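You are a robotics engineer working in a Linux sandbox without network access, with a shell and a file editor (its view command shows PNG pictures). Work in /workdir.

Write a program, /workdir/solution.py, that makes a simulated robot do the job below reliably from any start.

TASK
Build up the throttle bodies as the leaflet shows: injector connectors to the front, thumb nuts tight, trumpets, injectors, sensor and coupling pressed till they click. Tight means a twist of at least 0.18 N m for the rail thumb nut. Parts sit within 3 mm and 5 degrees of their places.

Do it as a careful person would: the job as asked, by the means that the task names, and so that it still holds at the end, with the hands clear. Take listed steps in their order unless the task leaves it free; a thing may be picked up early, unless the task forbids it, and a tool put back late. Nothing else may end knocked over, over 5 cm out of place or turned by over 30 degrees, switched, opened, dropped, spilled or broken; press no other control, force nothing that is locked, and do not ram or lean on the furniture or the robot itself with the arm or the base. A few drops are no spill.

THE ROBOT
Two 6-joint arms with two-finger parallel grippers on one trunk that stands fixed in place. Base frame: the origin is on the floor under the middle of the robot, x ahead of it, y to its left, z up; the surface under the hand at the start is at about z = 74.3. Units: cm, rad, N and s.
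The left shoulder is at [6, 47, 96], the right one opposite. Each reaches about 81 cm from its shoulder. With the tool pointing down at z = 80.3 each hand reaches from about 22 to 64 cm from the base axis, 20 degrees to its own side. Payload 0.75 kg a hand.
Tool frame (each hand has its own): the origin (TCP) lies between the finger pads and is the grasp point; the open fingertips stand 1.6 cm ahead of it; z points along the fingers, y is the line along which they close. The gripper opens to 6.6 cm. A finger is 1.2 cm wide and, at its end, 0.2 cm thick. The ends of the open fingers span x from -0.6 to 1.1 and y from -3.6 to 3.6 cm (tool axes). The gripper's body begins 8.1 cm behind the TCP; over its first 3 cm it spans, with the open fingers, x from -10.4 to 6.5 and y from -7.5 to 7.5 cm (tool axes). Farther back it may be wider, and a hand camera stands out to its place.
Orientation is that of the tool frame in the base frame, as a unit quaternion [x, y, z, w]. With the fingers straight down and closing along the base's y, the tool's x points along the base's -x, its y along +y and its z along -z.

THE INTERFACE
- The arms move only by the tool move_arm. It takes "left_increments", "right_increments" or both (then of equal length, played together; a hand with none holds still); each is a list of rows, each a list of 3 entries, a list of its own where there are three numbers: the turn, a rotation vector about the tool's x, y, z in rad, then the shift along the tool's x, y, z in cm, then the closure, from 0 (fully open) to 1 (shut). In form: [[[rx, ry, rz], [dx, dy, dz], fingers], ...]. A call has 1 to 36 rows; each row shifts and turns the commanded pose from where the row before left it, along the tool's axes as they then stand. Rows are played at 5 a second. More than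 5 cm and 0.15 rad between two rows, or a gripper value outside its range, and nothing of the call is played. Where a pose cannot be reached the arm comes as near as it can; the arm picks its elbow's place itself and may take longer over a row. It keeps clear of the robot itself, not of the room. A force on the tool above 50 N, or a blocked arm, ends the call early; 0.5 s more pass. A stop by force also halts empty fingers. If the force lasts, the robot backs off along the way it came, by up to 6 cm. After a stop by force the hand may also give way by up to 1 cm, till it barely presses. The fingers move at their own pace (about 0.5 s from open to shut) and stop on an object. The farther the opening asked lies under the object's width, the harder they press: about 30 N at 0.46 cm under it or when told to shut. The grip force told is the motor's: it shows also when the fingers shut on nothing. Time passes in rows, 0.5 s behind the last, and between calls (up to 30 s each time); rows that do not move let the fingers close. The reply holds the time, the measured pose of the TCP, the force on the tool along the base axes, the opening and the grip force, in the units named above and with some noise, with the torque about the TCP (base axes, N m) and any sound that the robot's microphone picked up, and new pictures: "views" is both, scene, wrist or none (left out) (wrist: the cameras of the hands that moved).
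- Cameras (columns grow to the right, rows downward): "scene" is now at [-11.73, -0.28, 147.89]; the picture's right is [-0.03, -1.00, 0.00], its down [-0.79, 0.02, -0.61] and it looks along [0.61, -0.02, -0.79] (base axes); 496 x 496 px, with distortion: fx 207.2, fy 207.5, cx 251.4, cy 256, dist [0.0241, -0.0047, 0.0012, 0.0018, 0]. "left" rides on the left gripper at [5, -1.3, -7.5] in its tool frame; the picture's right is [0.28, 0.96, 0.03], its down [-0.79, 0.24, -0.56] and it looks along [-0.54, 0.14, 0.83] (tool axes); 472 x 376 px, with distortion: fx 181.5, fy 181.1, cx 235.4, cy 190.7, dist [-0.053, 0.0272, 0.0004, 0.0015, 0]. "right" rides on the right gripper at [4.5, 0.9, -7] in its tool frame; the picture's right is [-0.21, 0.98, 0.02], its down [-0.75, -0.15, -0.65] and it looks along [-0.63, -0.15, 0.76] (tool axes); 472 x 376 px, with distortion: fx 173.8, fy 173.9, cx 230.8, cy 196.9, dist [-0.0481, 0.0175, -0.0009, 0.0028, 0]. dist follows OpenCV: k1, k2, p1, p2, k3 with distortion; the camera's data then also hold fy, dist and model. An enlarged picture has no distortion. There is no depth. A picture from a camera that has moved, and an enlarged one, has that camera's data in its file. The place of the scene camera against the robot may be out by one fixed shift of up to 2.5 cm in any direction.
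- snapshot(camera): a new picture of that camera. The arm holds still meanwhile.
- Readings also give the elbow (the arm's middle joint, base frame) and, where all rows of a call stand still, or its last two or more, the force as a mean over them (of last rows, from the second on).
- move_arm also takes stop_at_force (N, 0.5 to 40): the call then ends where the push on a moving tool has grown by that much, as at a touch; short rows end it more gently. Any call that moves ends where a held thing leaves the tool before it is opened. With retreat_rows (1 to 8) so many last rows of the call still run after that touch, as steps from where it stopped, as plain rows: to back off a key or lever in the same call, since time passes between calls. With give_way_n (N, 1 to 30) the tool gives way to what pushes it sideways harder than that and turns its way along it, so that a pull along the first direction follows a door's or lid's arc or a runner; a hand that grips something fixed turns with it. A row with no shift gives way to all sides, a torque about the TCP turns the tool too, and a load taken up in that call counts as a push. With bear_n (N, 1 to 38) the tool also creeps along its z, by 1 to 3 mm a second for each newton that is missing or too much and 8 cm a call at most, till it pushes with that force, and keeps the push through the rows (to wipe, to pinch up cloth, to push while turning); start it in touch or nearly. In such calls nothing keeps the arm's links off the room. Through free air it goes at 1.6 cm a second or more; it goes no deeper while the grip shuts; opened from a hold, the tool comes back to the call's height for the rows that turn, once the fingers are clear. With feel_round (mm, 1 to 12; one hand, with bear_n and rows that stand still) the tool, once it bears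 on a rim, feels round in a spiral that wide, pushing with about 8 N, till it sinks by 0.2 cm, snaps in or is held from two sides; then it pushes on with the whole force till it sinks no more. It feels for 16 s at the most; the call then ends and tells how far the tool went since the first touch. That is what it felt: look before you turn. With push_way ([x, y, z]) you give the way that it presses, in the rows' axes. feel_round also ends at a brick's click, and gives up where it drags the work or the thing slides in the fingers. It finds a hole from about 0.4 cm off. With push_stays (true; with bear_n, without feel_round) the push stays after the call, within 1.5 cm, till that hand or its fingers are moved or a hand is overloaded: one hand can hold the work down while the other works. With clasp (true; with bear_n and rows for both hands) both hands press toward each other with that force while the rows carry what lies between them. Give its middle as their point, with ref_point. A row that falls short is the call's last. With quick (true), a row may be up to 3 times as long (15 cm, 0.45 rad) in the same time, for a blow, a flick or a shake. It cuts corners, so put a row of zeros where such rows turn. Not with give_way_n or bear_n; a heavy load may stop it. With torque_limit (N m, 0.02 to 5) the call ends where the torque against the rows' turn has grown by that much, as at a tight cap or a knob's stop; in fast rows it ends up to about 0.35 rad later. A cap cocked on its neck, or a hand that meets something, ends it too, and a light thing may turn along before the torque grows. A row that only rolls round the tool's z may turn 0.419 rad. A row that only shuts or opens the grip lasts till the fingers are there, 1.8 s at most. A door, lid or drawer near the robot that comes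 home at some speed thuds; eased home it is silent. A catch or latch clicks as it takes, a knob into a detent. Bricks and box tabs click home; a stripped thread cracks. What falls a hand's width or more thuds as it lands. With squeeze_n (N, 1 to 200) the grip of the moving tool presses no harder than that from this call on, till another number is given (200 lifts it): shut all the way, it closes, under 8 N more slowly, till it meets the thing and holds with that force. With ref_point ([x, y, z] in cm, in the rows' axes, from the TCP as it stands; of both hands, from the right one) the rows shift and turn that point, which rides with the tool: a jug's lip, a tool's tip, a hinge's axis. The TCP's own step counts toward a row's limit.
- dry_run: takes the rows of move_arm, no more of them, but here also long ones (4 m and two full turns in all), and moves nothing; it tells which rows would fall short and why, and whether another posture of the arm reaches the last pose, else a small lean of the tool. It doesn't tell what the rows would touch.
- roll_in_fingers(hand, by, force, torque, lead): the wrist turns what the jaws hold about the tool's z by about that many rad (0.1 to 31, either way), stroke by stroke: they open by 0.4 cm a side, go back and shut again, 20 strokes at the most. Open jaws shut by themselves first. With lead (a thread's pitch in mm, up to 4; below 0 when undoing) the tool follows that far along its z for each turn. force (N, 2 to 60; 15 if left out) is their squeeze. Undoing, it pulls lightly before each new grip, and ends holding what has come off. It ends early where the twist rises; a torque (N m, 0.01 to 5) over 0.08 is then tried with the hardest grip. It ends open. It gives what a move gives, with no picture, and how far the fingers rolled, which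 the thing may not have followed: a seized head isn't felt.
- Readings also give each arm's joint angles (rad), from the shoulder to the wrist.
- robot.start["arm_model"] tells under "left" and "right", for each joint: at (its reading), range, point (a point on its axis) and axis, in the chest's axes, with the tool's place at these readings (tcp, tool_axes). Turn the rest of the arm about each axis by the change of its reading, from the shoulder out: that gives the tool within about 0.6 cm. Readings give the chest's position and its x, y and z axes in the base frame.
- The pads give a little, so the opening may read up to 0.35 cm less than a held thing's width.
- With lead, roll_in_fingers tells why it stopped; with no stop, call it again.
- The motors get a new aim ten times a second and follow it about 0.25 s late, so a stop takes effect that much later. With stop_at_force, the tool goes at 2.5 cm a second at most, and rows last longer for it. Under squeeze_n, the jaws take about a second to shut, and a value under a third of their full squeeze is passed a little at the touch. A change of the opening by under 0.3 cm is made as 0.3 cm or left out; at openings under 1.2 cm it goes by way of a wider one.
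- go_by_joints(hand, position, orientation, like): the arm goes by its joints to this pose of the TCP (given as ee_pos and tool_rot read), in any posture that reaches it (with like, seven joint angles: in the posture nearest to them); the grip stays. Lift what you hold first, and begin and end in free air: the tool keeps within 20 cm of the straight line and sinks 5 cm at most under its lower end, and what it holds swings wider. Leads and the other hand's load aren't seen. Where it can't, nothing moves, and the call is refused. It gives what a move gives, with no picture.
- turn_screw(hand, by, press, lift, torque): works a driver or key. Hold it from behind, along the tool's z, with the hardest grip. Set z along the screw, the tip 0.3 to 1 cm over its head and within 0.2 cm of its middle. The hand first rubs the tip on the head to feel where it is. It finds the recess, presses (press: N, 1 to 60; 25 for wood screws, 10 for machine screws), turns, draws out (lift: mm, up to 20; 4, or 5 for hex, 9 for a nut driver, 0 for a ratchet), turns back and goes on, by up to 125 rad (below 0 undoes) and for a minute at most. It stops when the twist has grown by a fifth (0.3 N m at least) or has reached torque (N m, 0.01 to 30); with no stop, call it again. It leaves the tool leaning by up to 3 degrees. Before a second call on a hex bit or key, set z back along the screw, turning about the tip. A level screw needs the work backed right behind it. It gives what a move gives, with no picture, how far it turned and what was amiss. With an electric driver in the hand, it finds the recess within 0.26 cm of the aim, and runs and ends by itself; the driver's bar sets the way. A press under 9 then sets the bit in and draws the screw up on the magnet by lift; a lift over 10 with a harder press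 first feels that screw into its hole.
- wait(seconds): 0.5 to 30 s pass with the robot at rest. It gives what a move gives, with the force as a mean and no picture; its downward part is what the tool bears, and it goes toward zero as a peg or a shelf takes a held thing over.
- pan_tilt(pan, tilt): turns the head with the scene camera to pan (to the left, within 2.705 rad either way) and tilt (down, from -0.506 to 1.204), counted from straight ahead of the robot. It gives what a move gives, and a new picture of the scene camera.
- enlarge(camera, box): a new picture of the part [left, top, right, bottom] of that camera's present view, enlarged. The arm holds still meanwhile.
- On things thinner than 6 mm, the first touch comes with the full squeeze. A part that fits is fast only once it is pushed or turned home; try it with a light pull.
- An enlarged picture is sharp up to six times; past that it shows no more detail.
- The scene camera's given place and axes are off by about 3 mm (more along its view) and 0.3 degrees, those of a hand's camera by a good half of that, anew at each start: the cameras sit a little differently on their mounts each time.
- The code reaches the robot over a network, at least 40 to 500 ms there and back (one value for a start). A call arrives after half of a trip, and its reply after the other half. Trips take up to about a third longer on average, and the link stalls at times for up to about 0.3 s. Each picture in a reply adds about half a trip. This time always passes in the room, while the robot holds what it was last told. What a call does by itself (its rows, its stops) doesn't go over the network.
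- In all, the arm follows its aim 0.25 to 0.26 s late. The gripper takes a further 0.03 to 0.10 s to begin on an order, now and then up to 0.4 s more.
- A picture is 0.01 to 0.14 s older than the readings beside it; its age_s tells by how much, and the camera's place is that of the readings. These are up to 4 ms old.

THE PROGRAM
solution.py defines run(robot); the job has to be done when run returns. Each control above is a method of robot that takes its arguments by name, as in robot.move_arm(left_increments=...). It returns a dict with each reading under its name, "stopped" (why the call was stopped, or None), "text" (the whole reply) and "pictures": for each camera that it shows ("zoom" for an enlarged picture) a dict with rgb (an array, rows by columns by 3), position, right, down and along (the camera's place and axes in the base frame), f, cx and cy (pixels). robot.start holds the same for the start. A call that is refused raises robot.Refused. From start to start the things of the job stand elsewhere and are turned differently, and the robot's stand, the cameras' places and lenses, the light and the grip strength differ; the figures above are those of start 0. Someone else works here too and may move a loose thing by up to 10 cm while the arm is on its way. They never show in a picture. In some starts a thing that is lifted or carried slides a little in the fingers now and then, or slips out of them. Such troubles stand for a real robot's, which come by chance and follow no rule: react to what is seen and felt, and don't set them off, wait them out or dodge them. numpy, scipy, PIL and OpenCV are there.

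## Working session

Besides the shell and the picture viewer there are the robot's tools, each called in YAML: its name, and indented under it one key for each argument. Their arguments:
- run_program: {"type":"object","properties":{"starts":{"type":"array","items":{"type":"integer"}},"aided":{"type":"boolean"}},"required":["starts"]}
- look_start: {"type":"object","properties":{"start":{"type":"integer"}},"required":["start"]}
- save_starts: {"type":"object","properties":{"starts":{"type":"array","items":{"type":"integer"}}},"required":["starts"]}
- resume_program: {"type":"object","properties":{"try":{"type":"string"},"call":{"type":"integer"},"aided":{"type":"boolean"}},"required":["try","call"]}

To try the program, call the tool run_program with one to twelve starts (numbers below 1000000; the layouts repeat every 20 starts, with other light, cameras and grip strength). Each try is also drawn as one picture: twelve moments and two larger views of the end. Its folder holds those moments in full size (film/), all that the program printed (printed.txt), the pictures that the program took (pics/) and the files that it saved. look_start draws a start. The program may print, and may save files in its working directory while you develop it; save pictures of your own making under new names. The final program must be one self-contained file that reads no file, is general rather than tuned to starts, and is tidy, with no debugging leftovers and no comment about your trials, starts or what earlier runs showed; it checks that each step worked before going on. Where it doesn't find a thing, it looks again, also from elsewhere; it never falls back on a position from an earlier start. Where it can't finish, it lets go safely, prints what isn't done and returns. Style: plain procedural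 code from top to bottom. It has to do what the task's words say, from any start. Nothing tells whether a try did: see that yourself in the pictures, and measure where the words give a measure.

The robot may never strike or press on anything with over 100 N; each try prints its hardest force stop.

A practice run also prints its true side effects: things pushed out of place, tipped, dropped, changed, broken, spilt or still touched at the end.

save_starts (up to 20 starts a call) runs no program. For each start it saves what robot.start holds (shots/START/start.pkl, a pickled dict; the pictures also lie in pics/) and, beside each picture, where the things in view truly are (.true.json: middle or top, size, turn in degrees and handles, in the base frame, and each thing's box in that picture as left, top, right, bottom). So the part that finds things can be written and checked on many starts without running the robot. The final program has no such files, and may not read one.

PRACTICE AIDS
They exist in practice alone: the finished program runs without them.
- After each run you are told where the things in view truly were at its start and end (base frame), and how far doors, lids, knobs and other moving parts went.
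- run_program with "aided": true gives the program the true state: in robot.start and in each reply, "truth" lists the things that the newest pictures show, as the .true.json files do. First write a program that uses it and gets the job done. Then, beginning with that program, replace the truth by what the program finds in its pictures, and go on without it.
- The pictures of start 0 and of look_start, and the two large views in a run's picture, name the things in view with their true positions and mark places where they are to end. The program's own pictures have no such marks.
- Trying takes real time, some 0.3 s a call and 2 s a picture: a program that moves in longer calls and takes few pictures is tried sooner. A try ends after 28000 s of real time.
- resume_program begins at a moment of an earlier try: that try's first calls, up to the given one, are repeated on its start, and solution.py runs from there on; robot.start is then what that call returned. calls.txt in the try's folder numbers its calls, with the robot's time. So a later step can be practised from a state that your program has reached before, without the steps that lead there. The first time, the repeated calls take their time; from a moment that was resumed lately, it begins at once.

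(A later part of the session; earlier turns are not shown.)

```bash
cd /workdir && cat src/g_plan.py src/h_handle.py
```

```text
# ---------------------------------------------------------------- planning

# Per part: the height at which it is gripped; how far the fingertips reach past that; its width there; the opening
# that clears it; how far above its seat it first meets the bank; and below what height it has entered.
PARTS = {
    'sensor': Record(grip=2.4, bite=0.7, width=2.2, opening=3.4, entry=1.2, entered=0.8),
    'injector': Record(grip=4.9, bite=0.5, width=1.25, opening=2.4, entry=1.2, entered=0.8),
    'rail': Record(grip=1.1, bite=0.8, width=2.0, opening=3.2, entry=3.6, entered=0.6),
    'nut': Record(grip=1.0, bite=0.55, width=2.55, opening=3.8, entry=1.6, entered=1.25),
    'coupling': Record(grip=1.5, bite=0.7, width=1.8, opening=3.0, entry=1.2, entered=1.0),
    'ring': Record(grip=0.4, bite=0.25, width=4.6, opening=0.9, entry=0, entered=0),
    'short trumpet': Record(grip=3.85, bite=1.0, width=5.5, opening=6.6, entry=1.0, entered=0.7),
    'long trumpet': Record(grip=6.05, bite=1.0, width=5.5, opening=6.6, entry=1.0, entered=0.7),
}
NECK = 1.7


def hand_shape(gap):
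    """The hand behind its fingers' ends, roughly."""
    key = 'hand', round(gap, 1)
    if key not in job.shapes:
        blocks = [box((-2.6, 2.8), (side * (gap / 2 + 0.3), side * (gap / 2 + 2.3)), (-8, -3), 'k') for side in (1, -1)]
        blocks += [box((-3, 3), (-7.5, 7.5), (-10, -8.1), 'k'), box((-10.4, -3), (-2.6, 2.6), (-12, -8.1), 'k'),
                   box((3.3, 7), (-3, 3), (-10, -6.8), 'k'), box((-3, 3), (-3, 3), (-23, -10), 'k')]
        job.shapes[key] = make_shape([], blocks, mesh=2.0)
    return job.shapes[key]


def surroundings(*left_out):
    """A search tree of the skins of all things but these."""
    return cKDTree(np.vstack([apply(thing.pose, shape_of(thing.kind).cloud) for thing in job.things
                              if not any(thing is other for other in left_out)]))


def distance(tree, points, limit=2.5):
    return min(limit, tree.query(points, distance_upper_bound=limit)[0].min())


def clearance(hand, pose, gap, tree, load=None):
    """How much room the hand has to spare: to the things, the table and the robot's deck."""
    fingers, body = apply(pose, finger_shape(round(gap, 1)).cloud[::5]), apply(pose, hand_shape(gap).cloud)
    if load is not None:
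        fingers = np.vstack([fingers, apply(pose, load)])
    deck = np.vstack([fingers, body]) - SHOULDERS[hand] - job.errors[hand][10:13] - (13.5, 0, -12)
    return min(distance(tree, fingers), distance(tree, body, 3.3) - 0.8, body[:, 2].min() - job.table - 0.6,
               np.maximum(deck[:, 0], deck[:, 2]).min() - 0.8)


def raised(hand, pose, height):
    """The pose so much higher, and drawn in if the arm would not reach that."""
    wrist = apply(pose, (0, 0, -HAND_LENGTH)) + height * UP - SHOULDERS[hand] - job.errors[hand][10:13]
    excess = norm(wrist[:2]) - np.sqrt(max((STRETCH + 0.4) ** 2 - wrist[2] ** 2, 0))
    return shift(*-max(excess, 0) * unit(wrist[:2]), height) @ pose


def travel(hand, pose):
    """Takes the hand and its load to a pose, over whatever lies between."""
    arm, start = job.arms[hand], tool_pose(hand)
    tree, gap = surroundings(arm.load), max(finger_gap(hand), OPEN * (1 - arm.closure))
    load = apply(inverse(arm.grasp), shape_of(arm.load.kind).cloud[::8]) if arm.load else None
    room = min([2.0] + [clearance(hand, end, gap, tree, load) - 0.2 for end in (start, pose)])
    for top in pose[2, 3] + np.arange(2, 24, 3):
        rise, fall = ([joints_for(hand, raised(hand, end, height))
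                       for height in np.linspace(0, max(top - end[2, 3], 0), int(max(top - end[2, 3], 0) / 2.5 + 1.9))]
                      for end in (start, pose))
        count = int(max(abs(fall[-1] - rise[-1]) * (20, 20, 16, 10, 10, 9))) + 2
        path = rise[1:] + list(np.linspace(rise[-1], fall[-1], count)[1:]) + fall[-2::-1]
        if all(clearance(hand, true_pose(hand, joints, job.errors[hand]), gap, tree, load) > room for joints in path):
            break
    follow(hand, np.clip(path, LOWEST - 0.1, HIGHEST + 0.02), pace=4.5)
    if arm.load:
        arm.load.pose = held_pose(hand)


def park(hand):
    if norm(step_of(inverse(rest_pose(hand)) @ tool_pose(hand))[:3]) > 4:
        travel(hand, rest_pose(hand))


def grasps(part):
    """Ways to hold a part, as tool poses in its frame. The rail may be taken askew, as it rolls into the pads."""
    data, up = PARTS[part.kind], part.pose[2, :3]
    if part.kind == 'rail':
        turns = [turn(x=skew * DEG - np.arctan2(up[1], up[2])) @ turn(z=way)
                 for skew, way in product((0, 12, -12, 22, -22, 30, -30), (0, np.pi))]
    elif abs(up[2]) < 0.7:
        turns = [turn(z=bearing(up)) @ turn(y=np.pi / 2) @ turn(z=way) for way in (0, np.pi)]
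    else:
        turns = [turn(x=np.pi * (up[2] < 0)) @ turn(z=way * DEG) for way in range(0, 360, 15)]
    asides = (-2.2, 2.2) if part.kind == 'rail' else (0,)
    foot = apply(part.pose, shape_of(part.kind).cloud)[:, 2].min()
    tips = FINGERTIP + np.array(list(product((-0.5, 0.5), (-data.opening / 2, data.opening / 2), [0])))
    for aside, axes, lean in product(asides, turns, range(-16, 57, 8)):
        grasp = (shift(z=data.grip * job.scale) @ axes @ shift(x=aside * job.scale) @ pointing(0, lean * DEG)
                 @ shift(*(data.bite * UP - FINGERTIP)))
        yield shift(*up * max(0, foot + 0.15 - apply(part.pose @ grasp, tips)[:, 2].min())) @ grasp


def posture_cost(hand, pose, gap, tree, known):
    """How awkward a tool pose is; infinite where the arm cannot take it."""
    key = hand, gap, (pose.round(2) + 0.0).tobytes()
    if key not in known:
        known[key] = np.inf
        if pose[2, 2] < -0.45 and reachable(hand, pose) and reachable(hand, shift(z=3) @ pose):
            room = clearance(hand, pose, gap, tree)
            if room > 0.25:
                span = norm(apply(pose, (0, 0, -HAND_LENGTH)) - SHOULDERS[hand] - job.errors[hand][10:13])
                known[key] = (0.6 / min(room, 1.5) ** 2 + max(0, span - 56) / 4 + (joints_for(hand, pose)[5] / 5) ** 2
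                              + 5.5 * (1 + pose[2, 2]) + 0.15 * (pose[2, 0] > 0.05) + 8 * abs(pose[2, 1]))
    return known[key]


def plan(part, goals):
    """The cheapest hand and grasp that take a part to one of these (pose, cost) goals; the cost may be infinite."""
    tree, known, opening = surroundings(part), {}, max(PARTS[part.kind].opening, PARTS[part.kind].width)
    best = Record(part=part, cost=np.inf)
    options = [(posture_cost(hand, part.pose @ grasp, opening, tree, known), hand, grasp)
               for hand, grasp in product(HANDS, grasps(part))]
    for (cost, hand, grasp), (goal, extra) in product(sorted(options, key=lambda option: option[0]), goals):
        if cost + extra + 0.3 < best.cost:
            total = cost + extra + posture_cost(hand, goal @ grasp, opening - 0.4, tree, known)
            if total < best.cost:
                best = Record(part=part, hand=hand, grasp=grasp, cost=total)
    return best


def best_goal(hand, goals):
    """The goal that a hand's load is most easily taken to, or None."""
    arm, tree = job.arms[hand], surroundings(job.arms[hand].load)
    costs = [extra + posture_cost(hand, shift(z=0.3) @ goal @ arm.grasp, finger_gap(hand), tree, {})
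             for goal, extra in goals]
    return goals[np.argmin(costs)][0] if min(costs, default=np.inf) < np.inf else None


def seat_goals(kind, seat):
    """The poses in which a part may be set on its seat. An injector that faces wrongly has to be set again."""
    spins = {'rail': (0, 180)}.get(kind, range(0, 360, 30))
    seat = job.bank.pose @ seat @ shift(z=NECK * job.scale * (kind == 'ring'))
    return [(seat @ turn(z=spin * DEG), 6 * (kind == 'injector' and spin != 0)) for spin in spins]


def free_goals(part, swept):
    """Free places on the table near a part: upright if that can be, else across the arm, for it to be righted."""
    rests = [pose for pose in resting_poses(part.kind, job.table) if pose[2, 2] < 0.9 or part.kind not in PEGS]
    rests = [max(rests, key=lambda pose: pose[2, 2]), min(rests, key=lambda pose: abs(pose[2, 2]))]
    tree, lane, goals = surroundings(part), cKDTree(swept), []
    ground = cKDTree(tree.data[::3, :2])
    for rest in rests[:1 if part.pose[2, 2] > 0.7 else 2]:
        lying, some = rest[2, 2] < 0.9, []
        if lying and abs(part.pose[2, 2]) < 0.7:
            rest = rest @ turn(z=bearing(rest[2]) - bearing(part.pose[2]))
        for x, y, spin in product(range(27, 60, 4), range(-58, 59, 4), range(0, 360, 30)):
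            pose, line = shift(x, y) @ turn(z=spin * DEG) @ rest, SHOULDERS[HANDS[y < 0]][:2] - (x, y)
            outline = apply(pose, shape_of(part.kind).cloud[::60])[:, :2]
            if 28 < norm(line) < 56 and distance(ground, outline, 4) > 3.5 and distance(lane, outline, 6) > 5:
                cost = norm(centre_of(part)[:2] - (x, y)) / 30 + ((norm(line) - 43) / 20) ** 2
                some.append((pose, cost + lying * (8 + 6 * abs(unit(line) @ pose[:2, 2]))))
        goals += sorted(some, key=lambda goal: goal[1])[:60]
    return goals




# ---------------------------------------------------------------- handling

def see_load(hand):
    """Fits the held part afresh, since it may have slid in the fingers. A ring has to show outside both of them."""
    arm, tool = job.arms[hand], tool_pose(hand)
    part, part.pose = arm.load, held_pose(hand)
    if part.kind == 'ring':
        points = np.vstack([np.zeros((0, 3))] + rubber(close_up(hand, part, 1.5), centre_of(part)))
        ends = apply(tool, [(1, side * (finger_gap(hand) / 2 + 0.5), 1.3) for side in (1, -1)])
        pose, held = part.pose, all(np.sum(norm((points - end)[:, :2], axis=1) < 0.6) > 10 for end in ends)
    else:
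        pose, score = match(close_up(hand, part), part.kind, [part.pose], 0.7, [0.25, 0.1, 0.25, 0.015, 0.1, 0.05],
                            tool[:3, :3])
        held = score > SURE - 0.07
    if not held:
        raise Trouble(f'the {part.kind} is not in the fingers as it should be')
    part.pose, arm.grasp = pose, inverse(pose) @ tool


def see_rail(hand):
    """The hand's camera looks along the held rail, so the head's tells where it is lengthwise against the bank."""
    arm, tool = job.arms[hand], tool_pose(hand)
    across = close_up('scene', job.bank)
    seen, _ = match(across, 'bank', [level(job.bank.pose)], 1.0, [0.5, 0.5, 0.1, 0.002, 0.002, 0.05])
    across.pose = job.bank.pose @ inverse(seen) @ across.pose
    pose, _, _ = fit([screen(across, arm.load), close_up(hand, arm.load)], shape_of('rail'), arm.load.pose,
                     [1, 0.1, 0.2, 0.015, 0.06, 0.03], tool[:3, :3], reaches=(14, 12, 10, 8, 6, 4, 3, 2, 2))
    arm.load.pose, arm.grasp = pose, inverse(pose) @ tool


def see_loose(hand, part):
    """Fits a loose part afresh from close by, and makes sure that it lies on the face that it was thought to."""
    was = part.pose[2, 2]
    others = [shift(*centre_of(part)[:2]) @ pose for pose in resting_poses(part.kind, job.table)
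              if abs(pose[2, 2] - was) > 0.5]
    guesses = [shift(z=rise) @ part.pose for rise in (0, 0.6, -0.6)] + others
    part.pose, score = match(close_up(hand, part, 1.2), part.kind, guesses, 1.5, [0.8, 0.8, 0.3, 0.01, 0.01, 0.15])
    if score < SURE:
        forget(part)
        raise Trouble(f'the {part.kind} is not where it was')
    if abs(part.pose[2, 2] - was) > 0.5:
        raise Trouble(f'the {part.kind} lies on another face')


def pick(part, hand, grasp):
    """Takes a part: looks at it from above, grips it, lifts it and checks that it came along."""
    arm, data = job.arms[hand], PARTS[part.kind]
    park(HANDS[hand == 'left'])
    arm.closure = 1 - max(data.opening, 4.5) / OPEN
    back = unit(UP - (part.pose @ grasp)[:3, 2])
    travel(hand, backed_off(hand, part.pose @ grasp, 5 * back))
    see_loose(hand, part)
    arm.closure = 1 - data.opening / OPEN
    settle(hand, shift(*3 * back) @ part.pose @ grasp, within=0.3, slack=0.6)
    settle(hand, shift(*(data.bite + 0.7) * back) @ part.pose @ grasp, within=0.2, slack=0.3)
    settle(hand, part.pose @ grasp, within=0.15)
    if part.kind == 'ring':
        lower(hand, part.pose, grasp)
        part.pose = tool_pose(hand) @ inverse(grasp)
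    if part.kind == 'ring' or touching(hand):
        relax(hand)
    set_fingers(hand, data.width * job.scale if part.kind == 'ring' else 0)
    if abs(finger_gap(hand) + 0.15 - data.width * job.scale) > 0.55:
        raise Trouble(f'the fingers missed the {part.kind}')
    if part.kind == 'rail':
        skew = wrapped(4 * np.arctan2(grasp[2, 1], grasp[1, 1])) / 4
        part.pose = shift(z=0.7 * abs(skew)) @ part.pose @ nudge(np.r_[0, 0, 0, skew, 0, 0], job.scale * UP)
    arm.load, arm.grasp, part.seat = part, inverse(part.pose) @ tool_pose(hand), None
    creep(hand, shift(z=4 if part.kind == 'ring' else max(2.5, data.entry + 1)) @ tool_pose(hand))
    see_load(hand)


def lower(hand, goal, grasp):
    """Lowers a frame that rides with the tool toward a pose until it bears on something; gives its height there."""
    heights = [np.inf, np.inf]
    while True:
        heights.append((tool_pose(hand) @ inverse(grasp) - goal)[2, 3])
        if heights[-3] - heights[-1] < 0.12 or heights[-1] < -0.6 or touching(hand):
            return heights[-1]
        creep(hand, shift(z=heights[-1] - 0.35) @ goal @ grasp, inverse(grasp)[:3, 3])


def seek(hand, goal, entered):
    """Dabs the load down at points ever farther round its goal; tells whether it has sunk below a height."""
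    arm = job.arms[hand]
    foot, twirl = inverse(arm.grasp)[:3, 3], (arm.load.kind == 'rail') / STUD_X[0]
    for dab in range(10):
        radius = 0.085 * np.sqrt(dab)
        spot = shift(radius * np.cos(2.4 * dab), radius * np.sin(2.4 * dab)) @ goal @ turn(z=twirl * radius * np.sin(4 * dab))
        if dab:
            creep(hand, shift(z=(held_pose(hand) - goal)[2, 3] + 0.55) @ spot @ arm.grasp, foot)
        if lower(hand, spot, arm.grasp) < entered or job.fastened:
            return True
    return False


def press(hand, most=42):
    """Pushes straight down, harder and harder, until something clicks or the fingers slide."""
    rest, height = job.arms[hand].aim, tool_pose(hand)[2, 3]
    push = -jacobian(hand, read_joints(hand), FINGERTIP)[2] / 100 / STIFFNESS
    for force in range(3, most + 1, 3):
        if job.fastened or norm(job.reply[hand + '_contact_force']) > 44 or tool_pose(hand)[2, 3] < height - 1.5:
            break
        command(hand, [rest + force * push] * 3)
    command(hand, [rest] * 2)


def draw_off(hand, gap):
    """Takes the strain off the arm, opens the fingers and draws them away."""
    relax(hand)
    job.arms[hand].load = None
    set_fingers(hand, gap)
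    creep(hand, shift(*3.5 * unit(UP - tool_pose(hand)[:3, 2])) @ tool_pose(hand))


def put_down(hand, goals):
    """Sets the load down on the table."""
    arm, goal = job.arms[hand], best_goal(hand, goals)
    if goal is None:
        goal = shift(z=job.table - apply(arm.load.pose, shape_of(arm.load.kind).cloud)[:, 2].min()) @ arm.load.pose
    travel(hand, backed_off(hand, goal @ arm.grasp, 2.5 * UP))
    settle(hand, shift(z=0.9) @ goal @ arm.grasp, within=0.3, slack=0.3)
    if arm.load.kind != 'ring':
        lower(hand, goal, arm.grasp)
    arm.load.pose = goal
    draw_off(hand, PARTS[arm.load.kind].opening)


def insert(hand, seat):
    """Sets the load into or onto a seat on the bank and lets go; sensor and coupling are pressed home at once."""
    arm, part = job.arms[hand], job.arms[hand].load
    data = PARTS[part.kind]
    entry = data.entry * job.scale
    for attempt in range(5):
        above = backed_off(hand, job.bank.pose @ seat @ arm.grasp, (entry + 2) * UP)
        (glide if attempt else travel)(hand, above)
        part.pose = held_pose(hand)
        see_bank(hand)
        see_load(hand)
        if part.kind == 'rail':
            see_rail(hand)
        goal, foot = job.bank.pose @ seat, inverse(arm.grasp)[:3, 3]
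        change = step_of(backed_off(hand, goal @ arm.grasp, (entry + 2) * UP) @ inverse(above))
        if norm(change[3:5]) > (1.5 + attempt) * DEG:
            continue
        settle(hand, shift(z=entry + 0.5) @ goal @ arm.grasp, foot, within=0.1, slack=0.2)
        entered = part.kind == 'ring' or seek(hand, goal, data.entered * job.scale)
        if entered and part.kind in ('sensor', 'coupling'):
            press(hand)
            entered = job.fastened or (held_pose(hand) - goal)[2, 3] < 0.7
        if entered or job.fastened:
            part.pose = held_pose(hand)
            part.seat = seat if job.fastened else inverse(job.bank.pose) @ part.pose
            return draw_off(hand, data.opening)
        creep(hand, shift(z=entry + 1.2) @ goal @ arm.grasp)
    raise Trouble(f'the {part.kind} does not go onto its seat')
```

```bash
cd /workdir && cat src/i_fit.py src/j_run.py
```

```text
# ---------------------------------------------------------------- work on mounted parts

# Per part: the height above its foot at which the fingertips work on it, and their opening on the way there.
HOLDS = {'sensor': (3.55, 2.6), 'injector': (4.35, 2.4), 'rail': (4, 3), 'nut': (0.9, 3.8), 'coupling': (2.55, 2.4),
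         'ring': (2.6, 2.4), 'short trumpet': (4.0, 4.2), 'long trumpet': (6.2, 4.2)}


def inspect(part, seat):
    """Holds the handier hand over a mounted part and sees how it sits; gives that hand and how it is to point."""
    (height, gap), spot, tree = HOLDS[part.kind], (job.bank.pose @ seat)[:3, 3], surroundings(part)
    tips = shift(*spot + height * job.scale * UP)
    options = [(hand, pointing(bearing(spot - SHOULDERS[hand]), lean * DEG, spin * DEG) @ shift(*-FINGERTIP))
               for hand, lean, spin in product(HANDS, range(0, 41, 8), (0, -40, 40, -80, 80))]
    costs = [posture_cost(hand, tips @ axes, gap, tree, {}) + 20 * (1 + axes[2, 2]) + norm(spot - SHOULDERS[hand]) / 99
             for hand, axes in options]
    if min(costs) == np.inf:
        raise Trouble(f'no hand reaches the {part.kind}')
    hand, axes = options[np.argmin(costs)]
    park(HANDS[hand == 'left'])
    job.arms[hand].closure = 1 - 5.5 / OPEN
    travel(hand, backed_off(hand, tips @ axes, 4.5 * UP))
    see_bank(hand)
    picture, home = close_up(hand, part, 1.2), job.bank.pose @ seat
    guesses = [frame(part.pose[:3, :3], apply(home, rise * UP)) for rise in (1.6, 0.8, 0)] + [part.pose]
    pose, score = match(picture, part.kind, guesses, 0.6, [0.07, 0.07, 0.7, 0.04, 0.04, 0.15])
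    if part.kind == 'ring':
        rim = apply(home, NECK * job.scale * UP)
        for points in rubber(picture, rim):
            if np.sum(norm(points - rim, axis=1) < 1.75 * job.scale) > 8:
                pose, score = shift(*(points.min(0) + points.max(0)) / 2), 1
    if score > SURE - 0.07:
        part.pose, part.seat = pose, inverse(job.bank.pose) @ pose
    elif not job.fastened:
        forget(part)
        raise Trouble(f'the {part.kind} is not on its seat')
    return hand, axes


def push_home(hand, axes, part, seat):
    """Presses a part home by its stem, or a trumpet by its bell. An injector is first turned to face the front."""
    arm, (height, gap), bell = job.arms[hand], HOLDS[part.kind], 'trumpet' in part.kind
    tips = shift(*apply(part.pose, height * job.scale * UP))
    arm.closure = 1 - gap * job.scale / OPEN
    settle(hand, shift(z=0.5 if bell else 1.5) @ tips @ axes, within=0.1, slack=0.3)
    if bell:
        lower(hand, shift(z=-1) @ tips, axes)
    else:
        settle(hand, tips @ axes, within=0.1)
        set_fingers(hand, 0)
    if part.kind == 'injector':
        arm.load, arm.grasp = part, inverse(part.pose) @ tool_pose(hand)
        for _ in range(4):
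            see_load(hand)
            error = bearing((inverse(job.bank.pose @ seat) @ part.pose)[:, 0])
            if abs(error) < 1.2 * DEG:
                break
            roll(hand, error)
    press(hand)
    draw_off(hand, gap - bell)


def over_neck(hand, seat, spin=0.0):
    """The tool's pose that has the wrist's axis in line with a neck and the fingertips level with its rim."""
    rim = apply(job.bank.pose @ seat, NECK * job.scale * UP)
    return shift(*rim) @ pointing(bearing(rim - SHOULDERS[hand]), 0, spin) @ shift(z=-FINGERTIP[2])


def sweep_ring(hand, ring, seat):
    """Works a ring over its neck as a tyre lever would: the fingertips go round the rim inside it."""
    pose = over_neck(hand, seat)
    inside = shift(*np.clip(centre_of(ring) - apply(pose, FINGERTIP), -1.5, 1.5)[:2]) @ pose
    job.arms[hand].closure = 1 - PARTS['ring'].opening / OPEN
    glide(hand, backed_off(hand, inside, 3 * UP))
    settle(hand, shift(z=1.6) @ inside, within=0.2, slack=0.3)
    settle(hand, shift(z=0.55) @ inside, within=0.3)
    settle(hand, shift(z=0.45) @ pose, within=0.12)
    set_fingers(hand, 3.1 * job.scale)
    lower(hand, pose, np.eye(4))
    relax(hand)
    for angle in (-2.4, 2.4, 0):
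        roll(hand, angle - read_joints(hand)[5], step=0.3)
    draw_off(hand, 2.4)


def push_ring(hand, ring, seat):
    """Pushes a ring that hangs on its neck down at its high and its low side."""
    spin = wrapped(2 * (bearing(over_neck(hand, seat)[:, 1]) - bearing(ring.pose[:, 2]))) / 2
    pose = over_neck(hand, seat, spin) @ shift(x=-FINGERTIP[0])
    job.arms[hand].closure = 1 - 4.3 * job.scale / OPEN
    glide(hand, backed_off(hand, pose, 3 * UP))
    settle(hand, shift(z=1) @ pose, within=0.08, slack=0.3)
    lower(hand, shift(z=-0.3) @ pose, np.eye(4))
    draw_off(hand, 4.3 * job.scale)


def tighten(hand, seat):
    """Runs a nut down its stud stroke by stroke, and tells whether the twist has risen to well over 0.18 N m."""
    spot = apply(job.bank.pose @ seat, HOLDS['nut'][0] * UP)
    pose = shift(*spot) @ pointing(bearing(spot - SHOULDERS[hand]), 0, -2.5) @ shift(z=-FINGERTIP[2])
    if not reachable(hand, pose):
        raise Trouble('no hand reaches the nut from straight above')
    job.arms[hand].closure = 1 - HOLDS['nut'][1] / OPEN
    follow(hand, [joints_for(hand, backed_off(hand, pose, 3.5 * UP))])
    settle(hand, shift(z=2.2) @ pose, np.zeros(3), within=0.15, slack=0.3)
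    settle(hand, pose, np.zeros(3), within=0.1)
    running, gain = [], 0.0
    for _ in range(14):
        set_fingers(hand, 0)
        try:
            roll(hand, 2.2 - read_joints(hand)[5], step=0.25, torque_limit=0.12)
            running.append(twist(hand))
        except Trouble:
            if 'torque' not in str(job.reply['stopped']):
                raise
            for _ in range(12):
                gain = max(gain, twist(hand) - np.median(running[:5] or [0.07]))
                if gain > 0.28 or read_joints(hand)[5] > HIGHEST[5] - 0.1:
                    break
                roll(hand, 0.05)
            roll(hand, -0.04)
        set_fingers(hand, HOLDS['nut'][1])
        if gain > 0.28:
            break
        roll(hand, -2.5 - read_joints(hand)[5])
    glide(hand, shift(z=4) @ tool_pose(hand))
    anchor(hand)
    return gain > 0.2


# ---------------------------------------------------------------- drawing the bank within reach

WORK_SPOT = (35, 0)


def bank_path(delay):
    """Poses from the bank's place to the work spot; with a delay it comes forward before it goes aside and turns."""
    step = step_of(shift(*WORK_SPOT, job.table) @ turn(z=-np.pi / 2) @ inverse(job.bank.pose), job.bank.pose[:3, 3])
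    count = int((norm(step[:3]) + 12 * abs(step[5])) * (1 + delay / 2) / 0.8) + 2
    return [nudge(step * np.r_[share, [share ** (1 + delay)] * 5], job.bank.pose[:3, 3]) @ job.bank.pose
            for share in np.linspace(0, 1, count)]


def swept_by(path):
    """The points of the table that the bank's plate passes over."""
    plate = np.array(list(product(np.linspace(-15, 15, 31), np.linspace(-6, 6, 13), [0]))) * job.scale
    return np.vstack([apply(pose, plate)[:, :2] for pose in path])


def post_grips(hand, path, *left_out):
    """The tool poses in which a hand holds its post of the bank all along a path, closing along the pull; or None."""
    post = np.array([-np.sign(SHOULDERS[hand][1]) * STUD_X[0], RAIL_Y, 5.4]) * job.scale
    tree, best = surroundings(*left_out), (np.inf, None)
    first, pull = bearing(apply(path[0], post) - SHOULDERS[hand]), unit(apply(path[-1], post) - apply(path[0], post))
    for offset, lean in product(range(-90, 91, 10), range(0, 57, 8)):
        axes = pointing(first + offset * DEG, lean * DEG)
        poses = [shift(*apply(pose, post)) @ axes @ shift(x=-0.2) for pose in path]
        cost = posture_cost(hand, poses[0], 3.4, tree, {}) + 4 - 4 * (axes[:3, 1] @ pull) ** 2 - 3 * axes[2, 2]
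        if cost < best[0] and all(reachable(hand, pose) for pose in poses):
            best = cost, poses
    return best[1]


def slide_bank(delay):
    """Slides the bank over the table by its two posts."""
    grasps_of = {hand: inverse(job.bank.pose) @ post_grips(hand, bank_path(delay))[0] for hand in HANDS}
    for hand, grasp in grasps_of.items():
        job.arms[hand].closure = 1 - 3.4 / OPEN
        travel(hand, backed_off(hand, job.bank.pose @ grasp, 4 * UP))
        see_bank(hand)
        settle(hand, job.bank.pose @ grasp, within=0.12, slack=0.4)
        set_fingers(hand, 0)
        if abs(finger_gap(hand) - 1.3) > 0.4:
            raise Trouble("the fingers missed the bank's post")
    move_bank(level(job.bank.pose))
    path, rows = bank_path(delay), {}
    for hand in HANDS:
        tool = tool_pose(hand)
        poses = [frame(tool[:3, :3], (pose @ inverse(path[0]) @ tool)[:3, 3]) for pose in path[1:]]
        rows[hand] = rows_for(hand, aims_for(hand, [joints_for(hand, pose) for pose in poses]), 4)
    play(rows)
    relax(*HANDS)
    left, right = (tool_pose(hand)[:2, 3] for hand in HANDS)
    move_bank(shift(*(left + right) / 2, job.table) @ turn(z=bearing(right - left)) @ shift(y=-RAIL_Y * job.scale))
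    for hand in HANDS:
        set_fingers(hand, 3.8)
        glide(hand, shift(z=7) @ tool_pose(hand))


def slide_plan():
    """A way to slide the bank past the rack: its delay, the points swept and the parts that lie in the way."""
    loose = loose_parts()
    for delay in (0, 1, 3):
        path = bank_path(delay)
        lane, end = cKDTree(swept_by(path[3:])), cKDTree(swept_by(path[-1:]))
        grips = {hand: post_grips(hand, path) or post_grips(hand, path, *loose) for hand in HANDS}
        blockers = []
        for thing in loose + things_of('rack'):
            cloud = apply(thing.pose, shape_of(thing.kind).cloud[::10])
            tree = cKDTree(cloud)
            room = min((clearance(hand, pose, 3.8, tree) for hand in HANDS for pose in (grips[hand] or [])[::3]), default=9)
            if room < 0.5 or distance(lane, cloud[:, :2]) < 1.2 or distance(end, cloud[:, :2], 4) < 3.5:
                blockers.append(thing)
        if all(grips.values()) and all(thing.kind != 'rack' for thing in blockers):
            return delay, swept_by(path), blockers
    raise Trouble('the bank cannot be drawn nearer')


# ---------------------------------------------------------------- the job

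STEPS = ([('sensor', (*SENSOR_XY, 2.4))] + [('injector', (x, RAIL_Y, 2.4)) for x in BODY_X]
         + [('rail', (0, RAIL_Y, 6.8))] + [('nut', (x, RAIL_Y, 8.8)) for x in STUD_X[::-1]]
         + [('coupling', (0, RAIL_Y, 8.8))] + [('ring', (x, BODY_Y, 6.3)) for x in BODY_X[::-1]]
         + [(size + ' trumpet', (x, BODY_Y, 7.0)) for size, x in zip(('short', 'long', 'short'), BODY_X[::-1])])


def holder():
    return next((hand for hand in HANDS if job.arms[hand].load), None)


def part_on(kind, seat):
    mounted = [part for part in things_of(kind) if part.seat is not None]
    return next((part for part in mounted if norm((part.seat - seat)[:2, 3]) < 3), None)


def set_aside(part, swept):
    """Takes a part to a free place off some points; if it is hemmed in, the neighbour on the robot's side instead."""
    if not holder():
        best = plan(part, free_goals(part, swept))
        others = [thing for thing in loose_parts() if thing is not part]
        if best.cost == np.inf and others:
            place = centre_of(part)[:2]
            lane = place + np.arange(20)[:, None] * unit(SHOULDERS[HANDS[int(place[1] < 0)]][:2] - place)
            part, swept = min(others, key=lambda thing: norm(centre_of(thing)[:2] - lane[6])), np.vstack([swept, lane])
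            best = plan(part, free_goals(part, swept))
        if best.cost == np.inf:
            raise Trouble(f'no hand gets hold of the {part.kind}')
        pick(best.part, best.hand, best.grasp)
    put_down(holder(), free_goals(job.arms[holder()].load, swept))


def bring_bank():
    """One round of drawing the bank to where both hands reach all its seats; tells whether it stands there."""
    survey(PARTS)
    if len(bank_path(0)) < 6:
        return True
    delay, swept, blockers = slide_plan()
    if blockers or holder():
        set_aside(max(blockers, key=lambda part: shape_of(part.kind).centre[2], default=None), swept)
    else:
        slide_bank(delay)
    return False


def bring_part(parts, seat):
    """Brings the handiest of some parts to a seat, or to a better place on the table if no grasp serves for both."""
    kind, goal = parts[0].kind, None
    if not holder():
        best = min((plan(part, seat_goals(kind, seat)) for part in parts), key=lambda option: option.cost)
        if best.cost < np.inf:
            pick(best.part, best.hand, best.grasp)
    if holder() and job.arms[holder()].load.kind == kind:
        goal = best_goal(holder(), seat_goals(kind, seat))
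    if goal is None:
        set_aside(parts[0], swept_by([job.bank.pose]))
    else:
        insert(holder(), inverse(job.bank.pose) @ goal)


def mount(kind, seat):
    """One round of work on a seat; tells whether its part is home."""
    part = part_on(kind, seat)
    if part is None or job.shaken:
        survey()
    if part is None:
        if not loose_parts(kind):
            survey([kind])
        if not loose_parts(kind):
            raise Trouble(f'no {kind} is to be found')
        bring_part(loose_parts(kind), seat)
        return False
    if job.fastened and kind != 'injector':
        return True
    hand, axes = inspect(part, seat)
    height, tilt = (part.seat - seat)[2, 3], np.arccos(min(part.seat[2, 2], 1))
    spin = abs(bearing(part.seat[:, 0])) if kind == 'injector' else 0
    if kind == 'ring':
        highest = height + 2.2 * np.sin(tilt)
        if highest < 0.7:
            return True
        (push_ring if highest < 1.45 else sweep_ring)(hand, part, seat)
    elif not job.fastened and (height > PARTS[kind].entered + 0.2 or tilt > 12 * DEG or spin > 25 * DEG):
        bring_part([part], seat)
    elif kind == 'nut':
        return tighten(hand, seat)
    elif kind == 'rail' or job.fastened and spin < 3 * DEG:
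        return True
    else:
        push_home(hand, axes, part, seat)
    return False


def recover(hand):
    """After a mishap: lets go of whatever is not safely held, and takes the hand up into free air."""
    arm = job.arms[hand]
    if tool_pose(hand)[2, 3] > job.table + 24 and arm.load is None:
        return anchor(hand)
    relax(hand)
    if arm.load and arm.load.seat is None:
        try:
            see_load(hand)
        except Trouble:
            if finger_gap(hand) > 0.5:
                put_down(hand, free_goals(arm.load, swept_by([job.bank.pose])))
            else:
                forget(arm.load)
            arm.load = None
    else:
        arm.load = None
        set_fingers(hand, finger_gap(hand) + 1.5)
    glide(hand, raised(hand, tool_pose(hand), np.clip(job.table + 18 - tool_pose(hand)[2, 3], 1, 8)))
    anchor(hand)


def persist(step, *arguments, rounds=14):
    """Repeats a round of work until it is done, recovering from mishaps; tells whether it got done."""
    for _ in range(rounds):
        try:
            if step(*arguments):
                return True
        except (Trouble, job.robot.Refused) as trouble:
            print(f'Trying again: {trouble}')
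            job.shaken = True
            for hand in HANDS:
                try:
                    recover(hand)
                except (Trouble, job.robot.Refused) as trouble:
                    print(f'While recovering: {trouble}')
    return False


def prepare():
    """Finds the bank and calibrates the arms on it."""
    clear_view()
    job.bank = Record(kind='bank', pose=find_bank(table_views()), seat=np.eye(4))
    job.things = [job.bank]
    calibrate()
    return True


def build(kind, place):
    seat, job.fastened = shift(*np.array(place) * job.scale), False
    if not persist(mount, kind, seat):
        return False
    part_on(kind, seat).seat = seat
    return True


def stand_back():
    """Sets down whatever is still held and takes both hands away."""
    if holder():
        put_down(holder(), free_goals(job.arms[holder()].load, swept_by([job.bank.pose])))
    for hand in HANDS:
        park(hand)
    return True


def run(robot):
    set_up(robot)
    undone = list(STEPS)
    if persist(prepare, rounds=3) and persist(bring_bank):
        while undone and build(*undone[0]):
            undone.pop(0)
    if job.things:
        persist(stand_back, rounds=3)
    print('Not mounted: ' + ', '.join(kind for kind, _ in undone) if undone else 'All parts are mounted.')
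```

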